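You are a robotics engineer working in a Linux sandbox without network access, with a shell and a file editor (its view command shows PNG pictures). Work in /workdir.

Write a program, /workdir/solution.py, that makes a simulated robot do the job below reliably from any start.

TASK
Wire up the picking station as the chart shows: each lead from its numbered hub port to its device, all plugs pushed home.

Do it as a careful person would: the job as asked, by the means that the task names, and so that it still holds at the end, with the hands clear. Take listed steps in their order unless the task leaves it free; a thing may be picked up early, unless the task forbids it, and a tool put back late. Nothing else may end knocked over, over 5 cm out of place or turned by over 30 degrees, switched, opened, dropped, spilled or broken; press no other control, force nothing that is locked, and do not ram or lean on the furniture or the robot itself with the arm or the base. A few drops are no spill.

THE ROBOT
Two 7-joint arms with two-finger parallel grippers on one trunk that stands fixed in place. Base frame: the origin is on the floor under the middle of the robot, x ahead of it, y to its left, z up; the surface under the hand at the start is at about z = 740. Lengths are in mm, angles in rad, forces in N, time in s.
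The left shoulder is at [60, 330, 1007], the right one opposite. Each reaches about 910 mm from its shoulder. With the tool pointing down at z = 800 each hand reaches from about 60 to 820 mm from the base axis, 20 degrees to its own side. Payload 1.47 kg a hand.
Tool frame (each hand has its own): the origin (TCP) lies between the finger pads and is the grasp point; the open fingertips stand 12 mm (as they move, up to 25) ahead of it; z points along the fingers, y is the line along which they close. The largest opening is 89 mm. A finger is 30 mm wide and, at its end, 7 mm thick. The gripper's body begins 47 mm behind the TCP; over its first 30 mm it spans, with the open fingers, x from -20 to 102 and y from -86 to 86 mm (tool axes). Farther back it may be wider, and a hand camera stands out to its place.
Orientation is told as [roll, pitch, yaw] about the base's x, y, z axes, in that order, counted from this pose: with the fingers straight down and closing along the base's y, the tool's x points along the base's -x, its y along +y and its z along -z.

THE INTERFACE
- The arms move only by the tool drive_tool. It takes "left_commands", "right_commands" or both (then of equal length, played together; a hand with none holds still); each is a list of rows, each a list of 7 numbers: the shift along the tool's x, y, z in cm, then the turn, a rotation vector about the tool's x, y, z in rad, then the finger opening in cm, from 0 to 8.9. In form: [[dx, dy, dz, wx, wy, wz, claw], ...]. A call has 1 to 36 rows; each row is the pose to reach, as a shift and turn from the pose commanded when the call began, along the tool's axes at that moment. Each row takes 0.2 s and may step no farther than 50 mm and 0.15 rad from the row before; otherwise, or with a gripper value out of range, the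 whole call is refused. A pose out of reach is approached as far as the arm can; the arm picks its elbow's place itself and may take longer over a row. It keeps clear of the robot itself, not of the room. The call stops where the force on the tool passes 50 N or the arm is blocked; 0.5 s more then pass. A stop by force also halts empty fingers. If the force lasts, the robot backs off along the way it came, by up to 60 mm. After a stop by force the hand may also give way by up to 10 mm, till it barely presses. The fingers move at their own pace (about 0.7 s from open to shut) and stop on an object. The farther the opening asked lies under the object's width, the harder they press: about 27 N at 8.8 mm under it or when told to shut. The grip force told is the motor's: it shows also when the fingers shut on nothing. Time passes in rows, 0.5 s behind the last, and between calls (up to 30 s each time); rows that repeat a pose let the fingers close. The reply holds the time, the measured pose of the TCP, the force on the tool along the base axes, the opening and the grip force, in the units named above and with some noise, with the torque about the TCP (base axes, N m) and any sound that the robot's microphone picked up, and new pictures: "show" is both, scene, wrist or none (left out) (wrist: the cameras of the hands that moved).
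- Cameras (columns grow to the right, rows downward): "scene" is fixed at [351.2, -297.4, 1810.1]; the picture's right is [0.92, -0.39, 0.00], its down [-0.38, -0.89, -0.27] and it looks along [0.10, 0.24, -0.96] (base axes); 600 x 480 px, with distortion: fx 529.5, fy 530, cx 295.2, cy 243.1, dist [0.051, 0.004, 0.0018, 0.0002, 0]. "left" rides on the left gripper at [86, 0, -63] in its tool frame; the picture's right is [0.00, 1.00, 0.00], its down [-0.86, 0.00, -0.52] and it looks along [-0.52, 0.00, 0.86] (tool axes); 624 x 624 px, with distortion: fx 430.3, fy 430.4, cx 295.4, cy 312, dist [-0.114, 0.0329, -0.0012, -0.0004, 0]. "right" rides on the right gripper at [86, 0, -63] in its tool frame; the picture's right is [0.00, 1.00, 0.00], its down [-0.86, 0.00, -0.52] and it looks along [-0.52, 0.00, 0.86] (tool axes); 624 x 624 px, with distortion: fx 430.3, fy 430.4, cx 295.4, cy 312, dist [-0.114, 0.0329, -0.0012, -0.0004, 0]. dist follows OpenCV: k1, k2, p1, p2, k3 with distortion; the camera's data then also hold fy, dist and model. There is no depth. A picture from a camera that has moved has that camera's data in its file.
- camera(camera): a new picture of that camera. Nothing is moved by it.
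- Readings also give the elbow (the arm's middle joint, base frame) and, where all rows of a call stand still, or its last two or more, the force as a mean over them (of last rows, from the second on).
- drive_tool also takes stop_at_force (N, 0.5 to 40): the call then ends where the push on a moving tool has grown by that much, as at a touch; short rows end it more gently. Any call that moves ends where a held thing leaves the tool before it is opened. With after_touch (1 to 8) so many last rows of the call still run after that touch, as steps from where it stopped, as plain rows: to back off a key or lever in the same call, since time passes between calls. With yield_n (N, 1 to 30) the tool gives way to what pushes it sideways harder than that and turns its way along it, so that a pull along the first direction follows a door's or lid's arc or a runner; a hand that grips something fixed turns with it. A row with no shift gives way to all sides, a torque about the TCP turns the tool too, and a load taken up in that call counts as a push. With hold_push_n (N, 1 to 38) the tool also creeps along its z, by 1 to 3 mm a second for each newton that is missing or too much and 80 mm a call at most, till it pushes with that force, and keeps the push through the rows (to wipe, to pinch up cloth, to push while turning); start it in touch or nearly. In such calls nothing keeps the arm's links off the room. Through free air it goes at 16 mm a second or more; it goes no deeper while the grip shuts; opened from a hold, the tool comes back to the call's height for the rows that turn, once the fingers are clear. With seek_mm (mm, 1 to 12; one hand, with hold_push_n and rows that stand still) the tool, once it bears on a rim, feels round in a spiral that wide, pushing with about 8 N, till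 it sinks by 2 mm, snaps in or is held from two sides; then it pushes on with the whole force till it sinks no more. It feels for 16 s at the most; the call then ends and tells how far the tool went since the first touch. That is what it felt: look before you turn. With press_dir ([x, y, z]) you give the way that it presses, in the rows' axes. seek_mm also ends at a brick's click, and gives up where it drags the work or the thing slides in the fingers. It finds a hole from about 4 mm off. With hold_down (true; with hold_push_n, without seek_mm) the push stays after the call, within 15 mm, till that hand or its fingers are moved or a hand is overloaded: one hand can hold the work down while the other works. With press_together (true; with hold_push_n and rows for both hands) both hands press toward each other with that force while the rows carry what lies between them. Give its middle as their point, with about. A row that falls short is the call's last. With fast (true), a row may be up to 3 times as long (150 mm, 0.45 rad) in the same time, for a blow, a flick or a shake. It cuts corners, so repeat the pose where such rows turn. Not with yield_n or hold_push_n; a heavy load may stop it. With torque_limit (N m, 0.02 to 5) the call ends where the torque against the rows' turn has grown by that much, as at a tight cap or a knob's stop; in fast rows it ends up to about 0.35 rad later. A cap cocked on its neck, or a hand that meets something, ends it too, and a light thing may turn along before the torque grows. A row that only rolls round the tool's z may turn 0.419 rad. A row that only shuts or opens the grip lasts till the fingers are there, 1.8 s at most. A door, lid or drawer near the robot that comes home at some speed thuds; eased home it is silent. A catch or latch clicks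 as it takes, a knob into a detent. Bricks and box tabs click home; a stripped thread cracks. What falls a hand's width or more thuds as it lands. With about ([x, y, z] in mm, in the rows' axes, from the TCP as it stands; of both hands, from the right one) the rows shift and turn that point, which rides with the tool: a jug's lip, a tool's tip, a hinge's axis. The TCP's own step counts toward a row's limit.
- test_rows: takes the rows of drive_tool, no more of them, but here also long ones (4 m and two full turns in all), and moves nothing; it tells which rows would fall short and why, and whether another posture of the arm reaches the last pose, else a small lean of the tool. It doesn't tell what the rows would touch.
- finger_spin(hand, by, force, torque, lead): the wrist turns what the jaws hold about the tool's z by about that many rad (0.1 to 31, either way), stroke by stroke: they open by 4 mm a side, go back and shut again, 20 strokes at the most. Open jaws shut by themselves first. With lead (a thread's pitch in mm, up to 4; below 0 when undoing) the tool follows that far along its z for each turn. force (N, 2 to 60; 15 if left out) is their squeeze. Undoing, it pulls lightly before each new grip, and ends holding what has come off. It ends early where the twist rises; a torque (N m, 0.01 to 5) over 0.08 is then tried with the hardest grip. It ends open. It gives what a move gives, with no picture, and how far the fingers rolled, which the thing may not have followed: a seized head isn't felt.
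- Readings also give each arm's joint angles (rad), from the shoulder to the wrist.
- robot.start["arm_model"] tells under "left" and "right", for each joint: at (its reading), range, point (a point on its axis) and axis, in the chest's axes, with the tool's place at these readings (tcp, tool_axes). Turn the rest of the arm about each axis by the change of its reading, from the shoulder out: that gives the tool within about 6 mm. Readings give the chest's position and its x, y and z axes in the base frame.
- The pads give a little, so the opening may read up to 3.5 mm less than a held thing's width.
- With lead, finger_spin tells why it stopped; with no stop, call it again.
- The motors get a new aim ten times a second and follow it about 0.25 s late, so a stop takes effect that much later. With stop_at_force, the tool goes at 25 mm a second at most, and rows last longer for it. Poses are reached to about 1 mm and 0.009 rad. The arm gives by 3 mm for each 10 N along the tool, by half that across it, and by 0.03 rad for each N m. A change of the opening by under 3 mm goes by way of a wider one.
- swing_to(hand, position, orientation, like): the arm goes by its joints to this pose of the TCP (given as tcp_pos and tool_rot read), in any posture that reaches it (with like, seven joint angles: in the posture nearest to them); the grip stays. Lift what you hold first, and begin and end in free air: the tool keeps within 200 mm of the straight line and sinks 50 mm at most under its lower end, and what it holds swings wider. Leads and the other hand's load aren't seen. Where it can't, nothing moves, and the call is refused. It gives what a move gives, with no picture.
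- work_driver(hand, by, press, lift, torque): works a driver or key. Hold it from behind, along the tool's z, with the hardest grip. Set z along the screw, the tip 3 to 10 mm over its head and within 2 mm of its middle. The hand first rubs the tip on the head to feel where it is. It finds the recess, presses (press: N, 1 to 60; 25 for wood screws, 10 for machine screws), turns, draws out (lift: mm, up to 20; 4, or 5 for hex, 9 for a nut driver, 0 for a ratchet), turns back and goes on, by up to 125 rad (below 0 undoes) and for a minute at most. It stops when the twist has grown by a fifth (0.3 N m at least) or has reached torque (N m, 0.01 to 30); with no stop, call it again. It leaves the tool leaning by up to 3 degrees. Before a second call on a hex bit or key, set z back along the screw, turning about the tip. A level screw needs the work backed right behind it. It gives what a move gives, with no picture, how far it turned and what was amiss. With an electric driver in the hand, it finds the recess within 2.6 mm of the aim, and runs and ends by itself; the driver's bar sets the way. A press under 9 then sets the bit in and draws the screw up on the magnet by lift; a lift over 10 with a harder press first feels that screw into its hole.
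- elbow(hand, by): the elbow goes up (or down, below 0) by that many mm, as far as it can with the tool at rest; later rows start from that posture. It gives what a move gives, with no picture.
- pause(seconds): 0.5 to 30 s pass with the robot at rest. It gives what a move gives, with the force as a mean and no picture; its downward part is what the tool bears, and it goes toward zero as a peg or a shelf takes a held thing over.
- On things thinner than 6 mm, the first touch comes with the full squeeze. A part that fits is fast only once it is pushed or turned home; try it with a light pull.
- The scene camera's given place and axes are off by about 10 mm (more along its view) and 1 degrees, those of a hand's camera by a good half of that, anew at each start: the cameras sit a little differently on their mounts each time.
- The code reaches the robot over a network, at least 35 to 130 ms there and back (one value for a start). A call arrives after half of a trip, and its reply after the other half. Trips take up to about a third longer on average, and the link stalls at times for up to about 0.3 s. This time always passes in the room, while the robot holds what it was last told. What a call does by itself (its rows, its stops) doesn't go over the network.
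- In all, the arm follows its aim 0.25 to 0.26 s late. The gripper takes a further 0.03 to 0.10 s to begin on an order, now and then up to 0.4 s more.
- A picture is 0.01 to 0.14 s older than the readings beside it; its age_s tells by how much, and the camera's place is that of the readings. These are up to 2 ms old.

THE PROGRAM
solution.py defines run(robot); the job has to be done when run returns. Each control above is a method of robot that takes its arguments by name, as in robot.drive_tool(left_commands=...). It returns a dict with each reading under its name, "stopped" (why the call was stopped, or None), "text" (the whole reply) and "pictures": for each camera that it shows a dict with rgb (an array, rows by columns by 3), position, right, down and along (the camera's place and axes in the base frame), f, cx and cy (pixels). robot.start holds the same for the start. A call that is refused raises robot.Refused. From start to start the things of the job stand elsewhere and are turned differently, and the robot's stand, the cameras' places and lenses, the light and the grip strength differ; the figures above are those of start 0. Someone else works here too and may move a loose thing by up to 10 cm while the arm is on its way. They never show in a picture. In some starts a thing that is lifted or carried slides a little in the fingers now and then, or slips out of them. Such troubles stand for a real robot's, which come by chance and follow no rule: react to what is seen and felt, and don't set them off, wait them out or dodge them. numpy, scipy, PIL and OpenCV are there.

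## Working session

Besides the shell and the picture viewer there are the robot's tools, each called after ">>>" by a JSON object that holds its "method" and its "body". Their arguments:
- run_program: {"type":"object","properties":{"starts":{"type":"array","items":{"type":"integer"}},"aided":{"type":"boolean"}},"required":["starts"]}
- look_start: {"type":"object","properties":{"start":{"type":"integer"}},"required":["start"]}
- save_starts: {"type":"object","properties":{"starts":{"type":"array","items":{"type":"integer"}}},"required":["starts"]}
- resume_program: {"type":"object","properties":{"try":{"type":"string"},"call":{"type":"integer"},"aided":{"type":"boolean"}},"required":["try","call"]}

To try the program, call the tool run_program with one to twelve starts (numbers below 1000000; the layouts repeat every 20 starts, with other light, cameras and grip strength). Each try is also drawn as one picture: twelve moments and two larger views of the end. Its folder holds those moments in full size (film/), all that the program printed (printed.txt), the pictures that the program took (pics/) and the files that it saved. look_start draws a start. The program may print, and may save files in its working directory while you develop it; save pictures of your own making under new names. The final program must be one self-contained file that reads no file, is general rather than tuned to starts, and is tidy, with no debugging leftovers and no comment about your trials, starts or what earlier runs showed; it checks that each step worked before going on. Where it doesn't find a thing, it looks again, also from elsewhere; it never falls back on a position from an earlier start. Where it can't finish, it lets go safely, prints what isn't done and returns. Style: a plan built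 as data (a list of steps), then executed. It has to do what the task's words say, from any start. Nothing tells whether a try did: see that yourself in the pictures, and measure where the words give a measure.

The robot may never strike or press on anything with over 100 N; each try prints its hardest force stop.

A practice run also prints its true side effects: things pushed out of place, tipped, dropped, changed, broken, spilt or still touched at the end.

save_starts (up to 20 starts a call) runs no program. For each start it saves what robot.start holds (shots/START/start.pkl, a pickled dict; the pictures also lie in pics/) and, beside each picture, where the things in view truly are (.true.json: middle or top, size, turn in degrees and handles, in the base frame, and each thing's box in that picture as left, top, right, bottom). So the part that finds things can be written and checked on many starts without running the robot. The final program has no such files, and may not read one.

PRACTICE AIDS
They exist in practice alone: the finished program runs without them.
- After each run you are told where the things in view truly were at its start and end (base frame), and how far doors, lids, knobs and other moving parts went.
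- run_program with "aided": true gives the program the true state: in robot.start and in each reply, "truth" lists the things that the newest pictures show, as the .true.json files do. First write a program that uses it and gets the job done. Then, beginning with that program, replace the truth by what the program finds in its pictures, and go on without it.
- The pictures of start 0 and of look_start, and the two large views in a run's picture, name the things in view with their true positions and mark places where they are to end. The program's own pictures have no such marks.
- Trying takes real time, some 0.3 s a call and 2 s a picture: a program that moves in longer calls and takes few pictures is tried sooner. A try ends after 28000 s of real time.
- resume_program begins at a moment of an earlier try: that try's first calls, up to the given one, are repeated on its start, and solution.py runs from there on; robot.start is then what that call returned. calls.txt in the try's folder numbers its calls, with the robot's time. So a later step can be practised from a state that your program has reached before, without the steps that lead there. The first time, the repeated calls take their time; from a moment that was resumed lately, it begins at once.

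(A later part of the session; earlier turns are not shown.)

```bash
cd /workdir/dev; cat p2_see.py
```

```text
# ---------------------------------------------------------------- pictures

class View:
    """A hand camera's picture, with the error of the camera's mount taken out."""

    def __init__(self, picture, mount=np.zeros(6)):
        self.picture = picture
        self.rgb = picture["rgb"]
        axes = np.stack([picture["right"], picture["down"], picture["along"]], 1)
        self.eye = picture["position"] + axes @ mount[:3]
        self.axes = axes @ Rotation.from_rotvec(mount[3:]).as_matrix()
        self.focal = np.array([picture["f"], picture.get("fy", picture["f"])])
        self.centre = np.array([picture["cx"], picture["cy"]])
        self.lens = np.asarray(picture.get("dist", np.zeros(5)), float)
        self.labels = None
        self.distances = {}

    def distort(self, x, y):
        k1, k2, p1, p2, k3 = self.lens
        r2 = x * x + y * y
        radial = 1 + r2 * (k1 + r2 * (k2 + r2 * k3))
        return np.stack([x * radial + 2 * p1 * x * y + p2 * (r2 + 2 * x * x),
                         y * radial + 2 * p2 * x * y + p1 * (r2 + 2 * y * y)], -1)

    def project(self, points):
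        """Pixel (column, row) and mm per pixel of each point."""
        local = (points - self.eye) @ self.axes
        depth = np.maximum(local[..., 2], 1.0)
        pixels = self.distort(local[..., 0] / depth, local[..., 1] / depth) * self.focal + self.centre
        return pixels, depth / self.focal[0]

    def rays(self, pixels):
        seen = (np.asarray(pixels, float) - self.centre) / self.focal
        flat = seen.copy()
        for _ in range(8):
            flat += seen - self.distort(flat[..., 0], flat[..., 1])
        return np.concatenate([flat, np.ones_like(flat[..., :1])], -1) @ self.axes.T

    def on_level(self, pixels, z):
        rays = self.rays(pixels)
        return self.eye + rays * (z - self.eye[2]) / np.minimum(rays[..., 2:], -1e-3)

    def label_at(self, pixels):
        rows, columns = self.labels.shape
        column, row = np.rint(pixels[..., 0]), np.rint(pixels[..., 1])
        inside = (column >= 0) & (column < columns) & (row >= 0) & (row < rows)
        found = self.labels[np.clip(row, 0, rows - 1).astype(int), np.clip(column, 0, columns - 1).astype(int)]
        return np.where(inside, found, HIDDEN)

    def shows_other_lead(self, points, colour):
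        labels = self.label_at(self.project(points)[0])
        return (labels > HIDDEN) & (labels != LABEL[colour])

    def hull(self, points):
        """A mask of the pixels that the points' convex hull covers."""
        mask = np.zeros(self.rgb.shape[:2], np.uint8)
        pixels = np.clip(self.project(points)[0], -2000, 2000)
        cv2.fillConvexPoly(mask, cv2.convexHull(np.rint(pixels).astype(np.int32)), 1)
        return mask > 0

    def classify(self, station):
        """Label each pixel as bare table, a lead's colour, or hidden by something else."""
        rows, columns = self.rgb.shape[:2]
        rgb = cv2.GaussianBlur(self.rgb.astype(np.float32), (0, 0), 0.7)
        grid = np.stack(np.meshgrid(np.arange(1.5, columns, 4), np.arange(1.5, rows, 4)), -1)
        ground = self.on_level(grid, station.table + BODY[2])
        ahead = station.in_front(ground)
        bench = (ahead > 0) & (np.linalg.norm(ground - station.pose[:3], axis=-1) < 800)
        bench &= ~station.hides(ground, self.eye)
        small = cv2.resize(rgb, bench.shape[::-1], interpolation=cv2.INTER_AREA)
        sample = small[bench & (ahead < BENCH_DEPTH)]
        if len(sample) < 200:
            sample = small.reshape(-1, 3)
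        grey = np.median(sample[sample.mean(1) > 0.55 * np.percentile(sample.mean(1), 80)], 0)

        rgb /= grey
        hue, saturation, value = cv2.split(cv2.cvtColor(rgb, cv2.COLOR_RGB2HSV))
        bench = cv2.resize(bench.astype(np.uint8), (columns, rows), interpolation=cv2.INTER_NEAREST) > 0
        neutral = bench & (saturation < 0.22) & (value > 0.4)
        brightness = rgb.mean(-1)
        relative = brightness / table_brightness(brightness, neutral)
        self.labels = np.where(bench & (value > 0.4) & (saturation < 0.3), BARE, HIDDEN).astype(np.uint8)
        self.labels[neutral & (relative > 1.2)] = LABEL["white"]
        for colour, (first, last, least) in HUES.items():
            own = ((hue - first) % 360 < last - first) & (saturation > least) & (value > 0.33)
            if colour == "blue":  # the hub is a duller blue
                own &= bench | (saturation > 0.5)
            self.labels[own] = LABEL[colour]
        return self

    def hide(self, points, colour):
        self.labels[self.hull(points) & (self.labels == LABEL[colour])] = HIDDEN
        self.distances.pop(colour, None)

    def probe(self, points, colour):
        """How far outside this colour's patches each point appears (mm), and the label there."""
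        if colour not in self.distances:
            own = (self.labels == LABEL[colour]).astype(np.uint8)
            outside = cv2.distanceTransform(1 - own, cv2.DIST_L2, 5)
            inside = cv2.distanceTransform(own, cv2.DIST_L2, 5)
            signed = np.where(own > 0, 0.5 - inside, np.minimum(outside, 200) - 0.5)
            self.distances[colour] = cv2.GaussianBlur(signed.astype(np.float32), (0, 0), 0.8)
        pixels, scale = self.project(points)
        distance = ndimage.map_coordinates(
            self.distances[colour], [pixels[..., 1], pixels[..., 0]], order=1, mode="nearest")
        return distance * scale, self.label_at(pixels)


def table_brightness(brightness, neutral):
    """The bare table's brightness around each pixel, with the white lead left out."""
    size = (brightness.shape[1] // 4, brightness.shape[0] // 4)
    small = cv2.resize(brightness, size, interpolation=cv2.INTER_AREA)
    usable = cv2.resize(neutral.astype(np.float32), size, interpolation=cv2.INTER_AREA) > 0.99
    level = np.ones_like(small)
    for sigma in (20, 10, 7):
        weight = (usable & (small < 1.17 * level)).astype(np.float32)
        level = (cv2.GaussianBlur(small * weight, (0, 0), sigma) + 0.01 * level) / (
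            cv2.GaussianBlur(weight, (0, 0), sigma) + 0.01)
    window = np.ones((23, 23), np.uint8)
    darkest = cv2.erode(np.where(usable, small, 9).astype(np.float32), window)
    level = np.maximum(level, cv2.dilate(np.where(darkest < 9, darkest, 0).astype(np.float32), window))
    return cv2.resize(level, brightness.shape[::-1], interpolation=cv2.INTER_LINEAR)


# ---------------------------------------------------------------- finding the station

def dark_holes(rgb):
    """The middle pixels of the dark spots that a light plate surrounds."""
    grey = cv2.GaussianBlur(rgb.astype(np.float32).mean(2), (0, 0), 0.6)
    rows, columns = grey.shape
    found = []
    for threshold in (22, 30, 40, 52, 66, 82, 100, 120, 145):
        count, blobs, stats, centres = cv2.connectedComponentsWithStats((grey < threshold).astype(np.uint8))
        for i in range(1, count):
            x, y, w, h, area = stats[i]
            compact = area >= max(3, 0.5 * w * h) and max(w, h) <= min(70, 3.8 * min(w, h))
            if not compact or min(x, y, columns - x - w, rows - y - h) < 8:
                continue
            if any(np.hypot(*(centres[i] - other)) < max(w, h) / 2 + 1 for other in found):
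                continue
            window = np.s_[y - 8:y + h + 8, x - 8:x + w + 8]
            patch, blob = grey[window], blobs[window] == i
            away = cv2.distanceTransform((~blob).astype(np.uint8), cv2.DIST_L2, 3)
            rim = min(6.0, max(2.5, 0.25 * min(w, h) + 1.5))
            ring = patch[(away > rim) & (away <= rim + 1.5)]
            dark, light = np.percentile(patch[blob], 20), np.median(ring)
            if np.percentile(ring, 5) < 0.8 * light or light < max(1.8 * dark, dark + 25):
                continue
            weight = np.clip(2 * (light - patch) / (light - dark) - 0.5, 0, 1) * (away <= rim)
            found.append(np.array(ndimage.center_of_mass(weight))[::-1] + [x - 8, y - 8])
    return np.reshape(found, (-1, 2))


def recognise_station(view):
    """Match the row of sockets in a picture from afar: (sockets matched, station)."""
    points = view.on_level(dark_holes(view.rgb), TABLE_LEVEL + SOCKET_HEIGHT)[:, :2]
    points = points[np.linalg.norm(points - view.eye[:2], axis=1) < 900]
    lefts = np.array(list(SOCKETS.values()), float)
    best, station = 0.0, None
        length = np.linalg.norm(a - b)
        if length < 130 or a[1] - b[1] < 0.8 * length:
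            continue
        for i, j in zip(*np.nonzero(np.abs((lefts[:, None] - lefts) / length - 1) < 0.06)):
            leftward = (a - b) / (lefts[i] - lefts[j])
            middle = a - lefts[i] * leftward
            gaps = np.linalg.norm((middle + lefts[:, None] * leftward)[:, None] - points, axis=-1).min(1)
            score = np.maximum(1 - (gaps / 7) ** 2, 0).sum()
            if score > best:
                best = score
                station = Station(*middle, TABLE_LEVEL, np.arctan2(-leftward[0], leftward[1]))
    return best, station


def match_holes(view, pixels, station, within):
    """Pairs of a socket's index and the pixel of its hole."""
    rays = view.rays(pixels)
    ahead = (station.pose[:3] - view.eye) @ station.inward / np.maximum(rays @ station.inward, 1e-3)
    points = view.eye + rays * ahead[:, None]
    pairs = []
    for index, hole in enumerate(station.holes()):
        gaps = np.linalg.norm(points - hole, axis=1)
        if len(gaps) and gaps.min() < within:
            pairs.append((index, pixels[gaps.argmin()]))
    return pairs


def adjust(station, mounts, sightings, leeway, wobble=0.0):
    """Fit the station's place on the table and both cameras' mounts to the holes seen.

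    A sighting is (side, picture, pairs); leeway is that of the table's level, and
    wobble that of each picture's pose, as a share of a mount's.
    Returns the station, the mounts and the usual error in pixels.
    """
    sides = list(mounts)
    slack = np.array([6, 6, 6, 0.012, 0.012, 0.012])
    noise = 0.1 if wobble else 0.5  # pixels

    def unpack(x):
        shifts = x[4:].reshape(-1, 6) * slack
        return Station(*x[:4]), dict(zip(sides, shifts)), shifts[len(sides):] * wobble

    def errors(x):
        fitted, fitted_mounts, wobbles = unpack(x)
        holes = fitted.holes()
        return np.concatenate([
            (View(picture, fitted_mounts[side] + shift).project(holes[[i for i, _ in pairs]])[0]
             - [pixel for _, pixel in pairs]).ravel()
            for (side, picture, pairs), shift in itertools.zip_longest(sightings, wobbles, fillvalue=0)])

    def residuals(x):
        return np.r_[errors(x) / noise, x[4:], (x[2] - station.table) / leeway]

    x = np.concatenate([station.pose[[0, 1, 2, 5]], *(mounts[side] / slack for side in sides),
                        np.zeros(6 * len(sightings) if wobble else 0)])
    for loss in ("soft_l1", "cauchy"):
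        x = least_squares(residuals, x, loss=loss, f_scale=2, x_scale="jac", max_nfev=30).x
    return (*unpack(x)[:2], np.median(np.abs(errors(x))))


# ---------------------------------------------------------------- finding plugs

def body_edges():
    """Points along the body's twelve edges, with the normals of the two faces at each."""
    points, first, second = [], [], []
    unit = np.eye(3)
    for along, count in enumerate((7, 5, 3)):
        b, c = [axis for axis in range(3) if axis != along]
        for sign_b, sign_c, t in itertools.product((-1, 1), (-1, 1), np.linspace(-0.85, 0.85, count)):
            points.append((t * unit[along] + sign_b * unit[b] + sign_c * unit[c]) * (BODY - ROUNDING))
            first.append(sign_b * unit[b])
            second.append(sign_c * unit[c])
    return np.array(points), np.array(first), np.array(second)


EDGE_POINTS, EDGE_FIRST, EDGE_SECOND = body_edges()
BOOT_AXIS = lattice([-16.0, -18.0, -20.0, -22.0, -23.5, -27.0], [0], [0])
BOOT_RADII = np.array([3.3, 3.05, 2.8, 2.55, 2.35, 2.0])
CORE_POINTS = np.r_[lattice([-11, -4, 4, 11], [-4.5, 0, 4.5], [5.5]), BOOT_AXIS]
BODY_CORNERS = lattice((-1, 1), (-1, 1), (-1, 1)) * BODY


def outline(poses, view, colour):
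    """For plugs at these poses: points on the outline in the plug's frame, and which of them show."""
    rotations = turn(poses[:, 3:])
    eyes = np.einsum("ni,nij->nj", view.eye - poses[:, :3], rotations)[:, None]
    sight = eyes - EDGE_POINTS
    a, b = (sight * EDGE_FIRST).sum(-1), (sight * EDGE_SECOND).sum(-1)
    if colour == "white":  # only the faces that look upward are brighter than the table
        a, b = (np.where(rotations[:, 2] @ normals.T > 0.5, facing, np.minimum(facing, -0.7 * np.abs(other)))
                for normals, facing, other in ((EDGE_FIRST, a, b), (EDGE_SECOND, b, a)))
    outward = np.abs(b)[..., None] * EDGE_FIRST + np.abs(a)[..., None] * EDGE_SECOND
    outward /= np.hypot(a, b)[..., None] + 1e-9
    body = EDGE_POINTS + ROUNDING * outward
    length, width, height = TIPS[colour]
    tip = np.array([BODY[0] + length + 0.5, width / 2 + 0.7, height / 2 + 0.7])
    body_shows = ((a * b < 0)
                  & ~crosses_box(body, sight, np.array([-50, -4.2, -4.2]), np.array([-BODY[0], 4.2, 4.2]), -1, 1)
                  & ~crosses_box(body, sight, np.array([BODY[0], -tip[1], -tip[2]]), tip))
    across = np.cross([1, 0, 0], eyes)
    across /= np.linalg.norm(across, axis=-1, keepdims=True)
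    boot = np.concatenate([BOOT_AXIS + sign * BOOT_RADII[:, None] * across for sign in (-1, 1)], 1)
    boot_shows = ~crosses_box(boot, eyes - boot, -BODY - 0.7, BODY + 0.7, -1, 1)
    return np.concatenate([body, boot], 1), np.concatenate([body_shows, boot_shows], 1)


def place_all(poses, points):
    return poses[:, None, :3] + points @ turn(poses[:, 3:]).transpose(0, 2, 1)


def misfit(poses, views, colour, limit=2.0):
    """From 0, where a plug at the pose explains the pictures, to 1."""
    poses = np.atleast_2d(poses)
    total = np.zeros(len(poses))
    for view in views:
        points, shows = outline(poses, view, colour)
        distance, label = view.probe(place_all(poses, points), colour)
        covered = (label != BARE) & (label != LABEL[colour])
        edge = np.minimum(np.abs(distance) / limit, np.where(covered, 0.55, np.where(distance < 0, 0.8, 1)))
        label = view.probe(place_all(poses, CORE_POINTS), colour)[1]
        core = np.where(label == LABEL[colour], 0, np.where(label == BARE, 1, 0.55))
        total += 0.7 * (edge * shows).sum(1) / np.maximum(shows.sum(1), 1) + 0.3 * core.mean(1)
    return total / len(views)


def refine(pose, views, colour, spread, frame=np.zeros(6)):
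    """Pull the plug's outline onto the colour's edges. pose is in frame; spread is each number's leeway."""
    spread = np.asarray(spread, float)
    steps = np.r_[np.zeros((1, 6)), np.diag([0.2, 0.2, 0.2, 0.02, 0.015, 0.015])]
    start = np.array(pose, float)
    change = np.zeros(6)  # in units of spread
    for scale in (3.0, 3.0, 2.0, 2.0, 1.5, 1.2, 1.0, 0.8, 0.8, 0.8):
        tried = start + change * spread + steps
        rotations = turn(frame[3:]) @ turn(tried[:, 3:])
        tried = np.c_[place(frame, tried[:, :3]), Rotation.from_matrix(rotations).as_euler("xyz")]
        normal, gradient = np.eye(6), change.copy()
        for view in views:
            points, shows = outline(tried[:1], view, colour)
            distance, label = view.probe(place_all(tried, points[shows]), colour)
            usable = (label[0] == BARE) | (label[0] == LABEL[colour]) | (distance[0] < 0.5 * scale)
            weight = usable / (1 + (distance[0] / scale) ** 2) ** 2 / 0.6 ** 2
            slope = (distance[1:] - distance[0]) * (spread / np.diag(steps[1:]))[:, None]
            normal += (slope * weight) @ slope.T
            gradient += (slope * weight) @ distance[0]
        change -= np.linalg.solve(normal, gradient)
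    return start + change * spread


FLAT = (20, 20, 0, 0, 0, 1.0)  # leeway of a plug that lies flat on the table
LOOSE = (20, 20, 6, 0.25, 0.15, 1.0)
DOUBTFUL = 0.33  # misfit


@dataclass
class Plug:
    colour: str
    pose: np.ndarray
    misfit: float

    def gap(self, point):
        return np.linalg.norm(self.pose[:2] - point[:2])

    def to_the_left(self, point):
        return unplace(levelled(self.pose), point[:3])[1]


def distinct(fits, worst):
    """The best two fits that are not of the same plug."""
    plugs = []
    for plug in sorted(fits, key=lambda fit: fit.misfit):
        if plug.misfit < worst and all(plug.gap(other.pose) > 13.5 for other in plugs):
            plugs.append(plug)
    return plugs[:2]


def find_plugs(view, colour, station, near=None, within=np.inf):
    """Up to two plugs of this colour that lie on the table, the best match first."""
    level = station.table + BODY[2]
    own = view.labels == LABEL[colour]
    solid = own | ((view.labels > HIDDEN) & (view.labels != LABEL["white"]))
    thickness = cv2.distanceTransform(solid.astype(np.uint8), cv2.DIST_L2, 5)
    rows, columns = np.nonzero(own & (thickness > 2.5))
    centres = view.on_level(np.c_[columns, rows], level)
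    local = station.local(centres)
    thickness = thickness[rows, columns] * view.project(centres)[1]
    keep = ((thickness > 4.6) & (thickness < 22) & (local[:, 0] < -6) & (local[:, 0] > -BENCH_DEPTH - 60)
            & (np.abs(local[:, 1]) < 650))
    if near is not None:
        keep &= np.linalg.norm(centres[:, :2] - near[:2], axis=1) < within
    spots = np.unique(np.rint(centres[keep, :2] / 3), axis=0) * 3
    if not len(spots):
        return []
    spots = spots[::len(spots) // 400 + 1]
    headings = np.arange(24) * np.pi / 12
    poses = np.zeros((len(spots) * len(headings), 6))
    poses[:, :2], poses[:, 2], poses[:, 5] = np.repeat(spots, len(headings), 0), level, np.tile(headings, len(spots))
    rough = misfit(poses, [view], colour, limit=4.0)

    fits = []
    while len(fits) < 8 and rough.min() < 0.6:
        start = poses[rough.argmin()]
        pose = refine(start, [view], colour, FLAT)
        fits.append(Plug(colour, pose, misfit(pose, [view], colour)[0]))
        alike = (np.linalg.norm(poses[:, :2] - start[:2], axis=1) < 9) & (np.abs(wrap(poses[:, 5] - start[5])) < 1)
        rough[alike] = 1
    return distinct(fits, 0.5)


def twins_beside(plug, view, station):
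    """The lead's other plug, if it lies so near that the stiff cable takes it along with this one."""
    return [twin for twin in find_plugs(view, plug.colour, station)
            if 13.5 < twin.gap(plug.pose) < 120 and twin.misfit < DOUBTFUL]


def measure_plug(plug, views, station):
    """Fit a plug to several pictures: flat on the table, unless a tilted pose is clearly better."""
    flat = np.r_[plug.pose[:2], station.table + BODY[2], 0, 0, plug.pose[5]]
    flat = refine(flat, views, plug.colour, FLAT)
    best = Plug(plug.colour, flat, misfit(flat, views, plug.colour)[0])
    bar = best.misfit - 0.04
    if best.misfit < 0.13:
        return best
    for up, roll in ((0, 0), (2, -0.6), (2, 0.6), (2, np.pi / 2), (9, 0), (20, 0)):
        pose = refine(flat + [0, 0, up, roll, 0, 0], views, plug.colour, LOOSE)
        sunk = station.table - (place(pose, BODY_CORNERS)[:, 2].min() + 0.5)
        pose = lifted(pose, max(sunk, 0))
        pose[3] = wrap(2 * pose[3]) / 2
        score = misfit(pose, views, plug.colour)[0]
        if score < bar:
            best, bar = Plug(plug.colour, pose, score), score
    return best


def measure_plugs(views, colour, station, near):
    """The plugs of this colour near a place, as all the close views show them."""
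    guesses = sorted((guess for view in views for guess in find_plugs(view, colour, station, near, 70)),
                     key=lambda guess: guess.misfit)
    fits = []
    for guess in guesses:
        if not any(guess.gap(fit.pose) < 4 and abs(wrap(guess.pose[5] - fit.pose[5])) < 0.3 for fit in fits):
            fits.append(measure_plug(guess, views, station))
    return distinct(fits, 0.42)


def sticks_out(view, colour, seat):
    """How far a plug stands out from its seat, going by its rear edge; None if it does not show there."""
    outs = np.arange(-3, 12, 0.25)
    rear = lattice(-BODY[0] - outs, np.arange(-12, 13), [BODY[2] - 0.4])

    def width(ahead):
        labels = view.label_at(view.project(place(seat, rear + [ahead, 0, 0]))[0])
        return (labels == LABEL[colour]).reshape(len(outs), -1).sum(1)

    drop = np.mean([width(step) - width(-step) for step in (0.25, 0.75, 1.5, 3)], 0)
    return outs[drop.argmax()] if drop.max() > 5 else None


# ---------------------------------------------------------------- following cables

STRIDE = 4.0
BENDS = np.array([-0.5, -0.28, -0.12, 0, 0.12, 0.28, 0.5])  # from one stride to the next


def follow_cable(view, plug, other_end, station):
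    """A point for each mm from the plug's front to that of the other end, as if all lay on the table; or None."""
    axis = lattice(np.arange(BODY[0], BOOT_END - 3, -1), [0], [0])
    first, last = (view.on_level(view.project(place(pose, axis))[0], station.table + CABLE_RADIUS)
                   for pose in (plug.pose, other_end))
    paths, headings, costs = first[None, -1:], plug.pose[5:] + np.pi, np.zeros(1)
    least, best = 45.0, None
    for length in np.arange(STRIDE, 1.3 * CABLE_LENGTH, STRIDE):
        parents = np.repeat(np.arange(len(costs)), len(BENDS))
        headings = (headings[:, None] + BENDS).ravel()
        points = paths[parents, -1] + STRIDE * np.c_[np.cos(headings), np.sin(headings), 0 * headings]
        distance, label = view.probe(points, plug.colour)
        astray = np.minimum(np.interp(distance, [-2, -0.1, 1, 4], [0, 0.15, 1.5, 4]), np.where(label == BARE, 4, 1.5))
        costs = (costs[:, None] + 3 * BENDS ** 2).ravel() + astray
        order = costs.argsort()
        cells = np.rint(np.c_[points[:, :2] / 2, wrap(headings) / 0.3])[order] @ [1e6, 100, 1]
        kept = order[np.sort(np.unique(cells, return_index=True)[1])[:2000]]
        paths = np.concatenate([paths[parents[kept]], points[kept, None]], 1)
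        headings, costs = headings[kept], costs[kept]
        there = np.linalg.norm(paths[:, -1] - last[-1], axis=1) < 5
        totals = np.where(there, costs + abs(length - CABLE_LENGTH) / 4, np.inf)
        if totals.min() < least:
            least, best = totals.min(), np.r_[paths[totals.argmin()], last[-1:]]
    follow_cable.cost = least  # DEV
    if best is None:
        return None
    return np.concatenate([first[:-1], *np.linspace(best[:-1], best[1:], 4, endpoint=False, axis=1), last[::-1]])


def passes_under(view, cable, colour, station):
    """How many mm along the cable it goes under the finished lead of this colour, each time that it does."""
    covered = (view.label_at(view.project(cable)[0]) == LABEL[colour]) & (station.beside_loop(colour, cable) < 1.3)
    runs = ndimage.find_objects(ndimage.label(ndimage.binary_closing(covered, np.ones(4)))[0])
    return [(run.start + run.stop) // 2 for run, in runs if run.stop - run.start > 1]
```

```bash
cd /workdir/dev; cat p3_hand.py
```

```text
# ---------------------------------------------------------------- moving a hand

class Hand:
    """One arm with its gripper and camera. Its yaw counts on past half a turn, as the wrist is wound."""

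    def __init__(self, robot, side):
        self.robot, self.side = robot, side
        self.sign = 1 if side == "left" else -1
        self.shoulder = SHOULDER * [1, self.sign, 1]
        self.mount = np.zeros(6)
        self.opening = WIDE_OPEN
        self.read(robot.start)
        self.aim = self.pose  # the pose that the arm is taken to be commanded to

    def call(self, control, **arguments):
        try:
            return getattr(self.robot, control)(**arguments)
        except self.robot.Refused as refusal:
            raise Trouble(f"the robot refused {control}: {refusal}") from None

    def read(self, reply):
        self.joints = np.array(reply[f"{self.side}_joint angles"])
        self.pose = np.r_[reply[f"{self.side}_tcp_pos"], reply[f"{self.side}_tool_rot"]]
        wound = self.middle_yaw(self.pose) + self.sign * self.joints[6]
        self.pose[5] = wound + wrap(self.pose[5] - wound)
        self.width = reply[f"{self.side}_width"]
        self.force = np.array(reply.get(f"{self.side}_mean force", reply[f"{self.side}_force"]))
        return reply

    def middle_yaw(self, pose):
        return bearing(pose[:3] - self.shoulder) + self.sign * WRIST_MIDDLE

    def span(self, pose):
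        """From the shoulder to the wrist's centre, with the hand at this pose."""
        up = turn(pose[3:])[:, 2]
        span = pose[:3] + WRIST_BACK * up - self.shoulder
        across = span - (span @ up) * up
        return span - WRIST_ASIDE * across / np.linalg.norm(across)

    def reaches(self, pose):
        return (FULL_SPAN[0] < np.linalg.norm(self.span(pose)) < FULL_SPAN[1]
                and abs(wrap(pose[5] - self.middle_yaw(pose))) < WRIST_PLAY)

    def carries(self, start, end):
        """Whether the hand gets from one pose to the other without turning the long way round."""
        return self.reaches(start) and self.reaches(end) and abs(self.wound(end)[5] - self.wound(start)[5]) < 3.6

    def strain(self, pose):
        """Grows with the way to the pose, and steeply where the arm is folded, stretched out or near the other."""
        span = np.linalg.norm(self.span(pose))
        return span / 300 + abs(span - np.clip(span, *EASY_SPAN)) / 10 + max(-self.sign * pose[1] - 180, 0) / 15

    def within_reach(self, pose):
        span = self.span(pose)
        length = np.linalg.norm(span)
        return pose + np.r_[span * (np.clip(length, *EASY_SPAN) / length - 1), 0, 0, 0]

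    def wound(self, pose):
        """The same pose, with the yaw that the wrist can get to."""
        middle = self.middle_yaw(pose)
        return np.r_[pose[:5], middle + wrap(pose[5] - middle)]

    def drive(self, poses, show="none", **options):
        axes = turn(self.aim[3:]) @ TOOL_AXES
        rows = [[*((pose[:3] - self.aim[:3]) @ axes / 10).tolist(),
                 *Rotation.from_matrix(axes.T @ turn(pose[3:]) @ TOOL_AXES).as_rotvec().tolist(),
                 self.opening / 10] for pose in poses]
        reply = self.read(self.call("drive_tool", **{f"{self.side}_commands": rows}, show=show, **options))
        arrived = not reply["stopped"] and self.is_at(poses[-1], 2.0)
        self.aim = 0.55 * poses[-1] + 0.45 * self.pose if arrived else self.pose
        return reply

    def move(self, *targets, step=40.0, hold=0, show="none", **options):
        """Go through the targets in straight lines. Returns the last reply; a stop ends the move."""
        while True:
            poses = [self.aim]
            for target in map(self.wound, targets):
                change = target - poses[-1]
                count = int(max(np.linalg.norm(change[:3]) / step, np.linalg.norm(change[3:]) / 0.13)) + 1
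                poses += list(np.linspace(poses[-1], target, count + 1)[1:])
            poses = poses[1:]
            too_far = (i for i, pose in enumerate(poses) if i == 36 - hold or abs(pose[5] - self.pose[5]) > 2.8)
            count = next(too_far, None)
            if count is None:
                return self.drive(poses + poses[-1:] * hold, show, **options)
            reply = self.drive(poses[:count], **options)
            if reply["stopped"] or not self.is_at(poses[count - 1], 15):
                return reply
            targets = poses[count:]

    def is_at(self, pose, within=4.0):
        error = pose - self.pose
        return np.linalg.norm(error[:3]) < within and np.abs(wrap(error[3:])).max() < 0.02 + 0.008 * within

    def go(self, *targets, within=4.0, **options):
        """Like move, but the hand has to arrive."""
        stopped = self.move(*targets, **options)["stopped"]
        if not stopped and not self.is_at(targets[-1], within) and self.is_at(targets[-1], 15):
            stopped = self.move(targets[-1], **options)["stopped"]
        if stopped or not self.is_at(targets[-1], within):
            raise Trouble(f"the {self.side} hand did not get to {targets[-1].round(2)}: {stopped or 'out of reach'}")

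    def settle(self, pose):
        for _ in range(2):
            if not self.is_at(pose, 1.0):
                self.go(pose, hold=1)

    def grip(self, opening, show="none"):
        self.opening = opening
        return self.drive([self.aim] * 2, show)

    def give_way(self, by):
        """Follow the pull of a cable that has caught on the fingers, till it slackens."""
        for _ in range(3):
            pull = np.linalg.norm(self.force[:2])
            if pull > 2.5:
                print("  give way", self.force)  # DEV
                self.move(self.pose + np.r_[by * self.force[:2] / pull, 0, 0, 0, 0], step=6, hold=3, stop_at_force=4)

    def rise(self, height):
        """Lift the empty hand gently. If a cable clings to the fingers, give it slack and rise out of its reach."""
        for options in [{"stop_at_force": 4}] * 6 + [{"step": 2}]:
            target = at_height(self.pose, TABLE_LEVEL + height)
            if self.pose[2] > target[2] - 10 or not self.move(target, hold=2, **options)["stopped"]:
                return
            print("  clings", self.pose, self.force)  # DEV
            self.give_way(30)
            height = ABOVE_LEADS

    def swing(self, pose, joints):
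        """Go to the pose by the joints, into the posture that is nearest to these angles."""
        self.read(self.call("swing_to", hand=self.side, position=pose[:3].tolist(),
                            orientation=wrap(pose[3:]).tolist(), like=joints.tolist()))
        self.aim = self.pose

    def route(self, target):
        """The corners of a way to the target that stays above the station."""
        level = TABLE_LEVEL + TRAVEL_HEIGHT
        rise = [at_height(self.pose, level)] if self.pose[2] < level - 30 else []
        arrive = [at_height(target, level)] if target[2] < level - 30 else []
        return [*rise, *arrive, target]

    def approach(self, target):
        """Come down to the target from above, and stand exactly there."""
        self.go(*self.route(at_height(target, TABLE_LEVEL + TRAVEL_HEIGHT)), within=25)
        self.go(target, step=10, hold=1, stop_at_force=10)
        self.settle(target)

    def look(self, pose):
        """Take a picture from this pose, or from as near to it as the arm gets."""
        reply = self.move(*self.route(self.within_reach(pose)), hold=1, show="wrist")
        if reply["stopped"]:
            raise Trouble(f"the {self.side} hand met something: {reply['stopped']}")
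        return self.view(reply)

    def view(self, reply=None):
        """The hand camera's picture in the reply, or else a new one."""
        if not reply or self.side not in reply.get("pictures", {}):
            reply = self.call("camera", camera=self.side)
        return View(reply["pictures"][self.side], self.mount)


# ---------------------------------------------------------------- choosing a grip

def gripper_shell(opening):
    """Points on the outside of the fingers, the gripper's body, the camera and the wrist, in the hand's frame."""
    z = np.arange(-FINGER_TIP, 76, 5)
    half_x = np.interp(z, [35, 47], [FINGER_HALF + 0.5, 22])
    half_y = np.interp(z, [-25, -10, 10, 20, 50], [*(opening / 2 + np.array([7, 13, 17, 34])), 67])
    sides = [np.c_[a * half_x, b * half_y, z] for a in (-1, 1) for b in (-1, 0, 1)]
    x = np.arange(-124.0, -20, 6)
    underside = np.interp(x, [-124, -106, -70, -20], [70, 42, 63, 85])
    camera = [np.c_[x, np.full(len(x), y), underside] for y in (-25, 0, 25)]
    return np.concatenate([*sides, *camera, lattice((-45, 45), (-60, 60), (110, 150, 200, 250))])


def plug_points(colour):
    length, width, height = TIPS[colour]
    return np.r_[lattice(np.linspace(-1, 1, 12), np.linspace(-1, 1, 8), (0, 1)) * BODY,
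                 lattice(np.arange(0, length + 1, 2) + BODY[0], (-width / 2, 0, width / 2), [height / 2]),
                 lattice(np.arange(BOOT_END, -BODY[0], 2), (-3, 0, 3), [3])]


def solid_clutter(plugs):
    """Points on these plugs, and the cost of each: if it is between or under the fingers, and if they brush it."""
    points = np.concatenate([np.zeros((0, 3))] + [place(plug.pose, plug_points(plug.colour)) for plug in plugs])
    return points, np.full((len(points), 2), 5.0)


def clutter_around(plug, views, others, station):
    """As solid_clutter, together with the cables near the plug: the places coloured in all the views."""
    grid = lattice(np.arange(-55, 36, 2.5), np.arange(-44, 45, 2), (4, 11, 15, 20, 26, 33, 41, 50))
    points = place(np.r_[plug.pose[:2], station.table, 0, 0, plug.pose[5]], grid)
    labels = np.array([view.label_at(view.project(points)[0]) for view in views])
    taken = np.zeros(len(points), bool)
    x, y, _ = unplace(unrolled(plug.pose), points).T
    for colour, label in LABEL.items():
        shown = (labels > BARE).all(0) & ((labels == label).sum(0) >= 2)
        if colour == plug.colour:
            shown &= np.abs(y) > np.where(x > -BODY[0] - 3, BODY[1] + 2.5, 5.5)
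        elif colour == "white":  # metal tips look white too
            shown &= (np.abs(y) > BODY[1]) | (x < BODY[0] - 3)
        taken |= shown
    solid, costs = solid_clutter(others)
    return np.r_[points[taken], solid], np.r_[np.where(grid[taken, 2:] < 5, [0.08, 0.02], [0.6, 0.06]), costs]


@dataclass(frozen=True)
class Hold:
    """A way to hold a plug."""
    part: str
    spot: tuple    # of the fingers' middle, along the plug and across it
    opening: float
    depths: tuple  # the least and the most that the fingertips go past the plug's axis
    cost: float


HOLDS = (
    Hold("sides", (-6.5, 0), PLUG_OPENING, (-1.5, 4.0), 0.0),
    Hold("sides", (-6.5, 0), 22, (-1.5, 4.0), 0.3),
    Hold("sides", (-6.5, 0), PLUG_OPENING, (-1.5, 1.2), 0.0),
    Hold("sides", (-6.5, 0), 22, (-1.5, 1.2), 0.3),
    Hold("sides", (8, 0), PLUG_OPENING, (-1.5, 4.0), 0.5),
    Hold("sides", (17, 0), 23, (-1.5, 1.2), 1.5),
    Hold("boot", (-31, 0), 12, (2.0, 5.5), 1.0),
)
TILTS = lattice((0, 0.2, -0.2, 0.35, -0.35), (0, 0.17, 0.32, -0.17))  # roll and pitch of the hand
END_HOLDS = tuple(Hold("ends", (4, across), 50, (0.0, 5.7), 0.0) for across in (19.2, -19.2))  # with the fingers' edges
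END_TILTS = lattice((0, 0.08, -0.08), (0, 0.17, 0.25, 0.32, -0.17, -0.25, -0.32))
WIDTHS = {"sides": (11.5, 22.0), "boot": (3.0, 9.5), "ends": (25.0, 43.0)}
SQUARE_GRIP = 18.3  # the most that the fingers stand apart when they lie flat on a plug's sides


@dataclass
class Grip:
    hand: Hand
    hold: Hold
    pose: np.ndarray
    spot: np.ndarray  # the plug's pose
    cost: float

    def held(self, plug, hand_pose):
        """Where the plug sits in the hand once the fingers have shut on it."""
        held = compose(invert(hand_pose), unrolled(plug.pose))
        if self.hold.part == "sides":
            return np.array([held[0], 0, held[2], 0, held[4], np.pi * round(held[5] / np.pi)])
        return held

    def plugs_in(self, plug, seat, station):
        """Whether the plug can go into this seat held like this."""
        if self.hold.part != "sides":
            return False
        grasp = invert(self.held(plug, self.pose))
        poses = [compose(pose, grasp) for pose in np.linspace(before_socket(seat, plug.colour), seat, 3)]
        shell = gripper_shell(PLUG_OPENING)
        return all(self.hand.carries(self.pose, pose) and station.clearance(place(pose, shell)) > 2 for pose in poses)

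    def likeness(self, other):
        """1 for the same grip, falling to 0 for one that differs clearly."""
        change = self.pose - other.pose
        distance = np.r_[change[:3] / 20, wrap(change[3:]) / 0.5]
        return np.exp(-distance @ distance) * (1 if self.hand is other.hand else 0.5)


def unrolled(pose):
    return pose * [1, 1, 1, 0, 1, 1]


def before_socket(seat, colour, gap=5.0):
    return compose(seat, np.array([-TIPS[colour][0] - gap, 0, 0, 0, 0, 0]))


def off_the_table(pose, opening, station):
    """The hand's pose, raised as far as the gripper needs to stay above the table."""
    return lifted(pose, max(station.table + 0.8 - place(pose, gripper_shell(opening))[:, 2].min(), 0))


def backed_off(pose, by):
    return np.r_[place(pose, [0, 0, by]), pose[3:]]


def grips_for(plug, hands, clutter, station):
    """The ways to take the plug from above, the best first."""
    points, costs = clutter
    grips = []
    ways = [*itertools.product(HOLDS, TILTS, (np.pi, 0)),
            *itertools.product(END_HOLDS, END_TILTS, (np.pi / 2, -np.pi / 2))]
    for hold, tilt, facing in ways:
        shell = gripper_shell(hold.opening)
        pose = compose(unrolled(plug.pose), np.array([*hold.spot, 0, 0, 0, facing]))
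        pose[3:5] = np.clip(pose[3:5], -0.5, 0.5) + tilt
        rise = turn(pose[3:])[2]
        room = pose[2] - station.table - 0.8 - np.abs(rise[:2]) @ [FINGER_HALF, hold.opening / 2 + 7]
        depth = min(hold.depths[1], room / rise[2])
        bite = depth + (hold.part == "boot") * 12 * np.cos(facing) * np.sin(tilt[1])
        if bite < max(hold.depths[0], 10.5 * abs(tilt[0]) - 4.1):
            continue
        pose = backed_off(pose, FINGER_TIP - depth)
        if min(station.clearance(place(backed_off(pose, by), shell)) for by in (0, 20)) < 3:
            continue
        x, y, z = unplace(pose, points).T
        outside = np.abs(y) - hold.opening / 2
        met = ((np.abs(x) < FINGER_HALF + (-1.5 if hold.part == "ends" else 1.5)) & (z > -FINGER_TIP - 0.5)
               & (outside < np.interp(z, [-25, -10, 10, 20], [9, 15, 19, 36])))
        crowding = np.where(outside < 6, *costs.T)[met].sum()
        cost = crowding + hold.cost + 0.5 * (facing == 0) + np.abs(tilt) @ [3, 2] + 0.05 * (4 - depth)
        cost += 3.5 * (hold.part == "ends" and not station.corners(plug.pose))
        grips += [Grip(hand, hold, pose, plug.pose, cost + hand.strain(pose))
                  for hand in hands if hand.reaches(pose)]
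    return sorted(grips, key=lambda grip: grip.cost)


def free_spots(plug, view, station, begun):
    """Poses near the plug at which it would lie in the open and clear of the begun leads, the best first."""
    headings = np.r_[plug.pose[5], station.heading + np.array([-1.5, 0, 1.5])]
    shifts = lattice(np.arange(-160, 161, 10), np.arange(-160, 161, 10), headings)
    poses = np.zeros((len(shifts), 6))
    poses[:, :2], poses[:, 2], poses[:, 5] = plug.pose[:2] + shifts[:, :2], station.table + BODY[2], shifts[:, 2]
    footprint = place_all(poses, lattice(np.arange(-26, 27, 4), np.arange(-28, 29, 4), [-3]))
    labels = view.label_at(view.project(footprint)[0])
    vacated = (np.abs(unplace(plug.pose, footprint)[..., :2] - [-12, 0]) < [42, 11]).all(-1)
    taken = np.where(labels == HIDDEN, 0.15, labels > HIDDEN) * ~vacated
    ahead = station.in_front(poses[:, :3])
    tethers = np.linalg.norm([poses[:, :3] - station.seat(socket)[:3] for socket in CHART[plug.colour]], axis=-1)
    cost = (30 * taken.mean(1) + np.maximum(85 - ahead, 0) / 10 + np.maximum(ahead - BENCH_DEPTH + 55, 0) / 6
            + np.maximum(tethers.max(0) - CABLE_LENGTH + 30, 0) / 20
            + np.linalg.norm(shifts[:, :2], axis=1) / 100 + np.abs(wrap(poses[:, 5] - plug.pose[5])) / 2)
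    ways = np.linspace(plug.pose[:3], poses[:, :3], 50, axis=1)
    cost += 3 * view.shows_other_lead(ways - [0, 0, BODY[2] - CABLE_RADIUS], plug.colour).any(1)
    if plug.colour not in begun:  # leads that are wired before it sweep the table near the sockets
        cost += np.maximum(station.in_front(plug.pose[:3]) - ahead, 0) / 25
    for colour in begun - {plug.colour}:
        cost += np.interp(station.beside_loop(colour, poses[:, :3]), [0, 1.05, 1.12, 1.3], [10, 6, 1.5, 0])
    for twin in twins_beside(plug, view, station):
        x, y, _ = (twin.pose[:3] - poses[:, :3]).T
        apart = np.sign(plug.to_the_left(twin.pose)) * (y * np.cos(poses[:, 5]) - x * np.sin(poses[:, 5]))
        before = station.in_front(twin.pose[:3])
        after = before + 0.6 * (ahead - station.in_front(plug.pose[:3]))
        cost += np.clip(38 - apart, 0, 60) / 12
        cost += np.abs(after - np.clip(after, ELBOW_ROOM, max(BENCH_DEPTH - 50, before))) / 8
        swung = station.in_front(place_all(poses, unplace(plug.pose, [twin.pose[:3]]))[:, 0])
        cost += np.maximum(swung - BENCH_DEPTH + 30, 0) / 4
    return poses[cost.argsort()]


@dataclass
class Tug:
    hand: Hand
    first: np.ndarray  # the hand's pose where it pinches the cable
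    last: np.ndarray
    cost: float


def tugs_for(cable, crossing, colour, view, hands, station):
    """The ways to pinch a cable behind a crossing, so many mm along it, and draw its plug through."""
    fingers = lattice(np.arange(-18, 19, 3), np.arange(-21, 22, 3), (0, 18, 36))
    shell = gripper_shell(CABLE_OPENING)
    tethered = station.in_front(cable[-1]) < BODY[0]  # then the last stretch hangs in the air
    tugs = []
    for at in range(crossing + 30, min(crossing + 150, len(cable) - (170 if tethered else 90)), 8):
        pinch = np.r_[cable[at], 0, 0, bearing(cable[at + 10] - cable[at - 10])]
        doubled = (np.abs(unplace(pinch, np.r_[cable[:at - 30], cable[at + 30:]])[:, :2]) < 18).all(1).any()
        for swerve, short, turning in lattice(np.arange(-1.2, 1.3, 0.3), (0, 30, 60), (0, 1)):
            line = np.r_[cable[crossing], 0, 0, bearing(cable[at] - cable[crossing]) + swerve]
            drawn, end = place(line, [[45 - short, 0, 0], [at + 45 - short, 0, 0]])
            way = np.linspace(pinch, np.r_[end, 0, 0, pinch[5] + turning * wrap(line[5] - pinch[5])], 8)
            carried = place(way[-1], unplace(pinch, cable[at:at + 1] if tethered else cable[at:]))
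            margin = BENCH_DEPTH - station.in_front(carried).max()
            if station.in_front(end) < 60 or margin < 55:
                continue
            crowding = view.shows_other_lead(place_all(way, fingers), colour).mean(1)
            taut = tethered * np.linalg.norm(end - cable[-1]) - (len(cable) - at - 50)
            cramped = np.maximum(ELBOW_ROOM + 10 - station.in_front([drawn, cable[at], carried[-1]]), 0)
            cost = (80 * crowding[0] + 30 * crowding.mean() + 5 * doubled + abs(swerve) + short / 20 + turning
                    + at / 60 + max(taut, 0) / 8 + cramped @ [0.05, 0.15, 0.05] + max(110 - margin, 0) / 12)
            for facing, hand in itertools.product((0, HALF_TURN), hands):
                first = at_height(way[0] + facing, station.table + FINGER_TIP + 0.6)
                last = at_height(way[-1] + facing, first[2] + 14)
                if hand.carries(first, last) and min(station.clearance(place(p, shell)) for p in (first, last)) > 5:
                    tugs.append(Tug(hand, first, last, cost + hand.strain(first) + hand.strain(last)))
    return tugs
```

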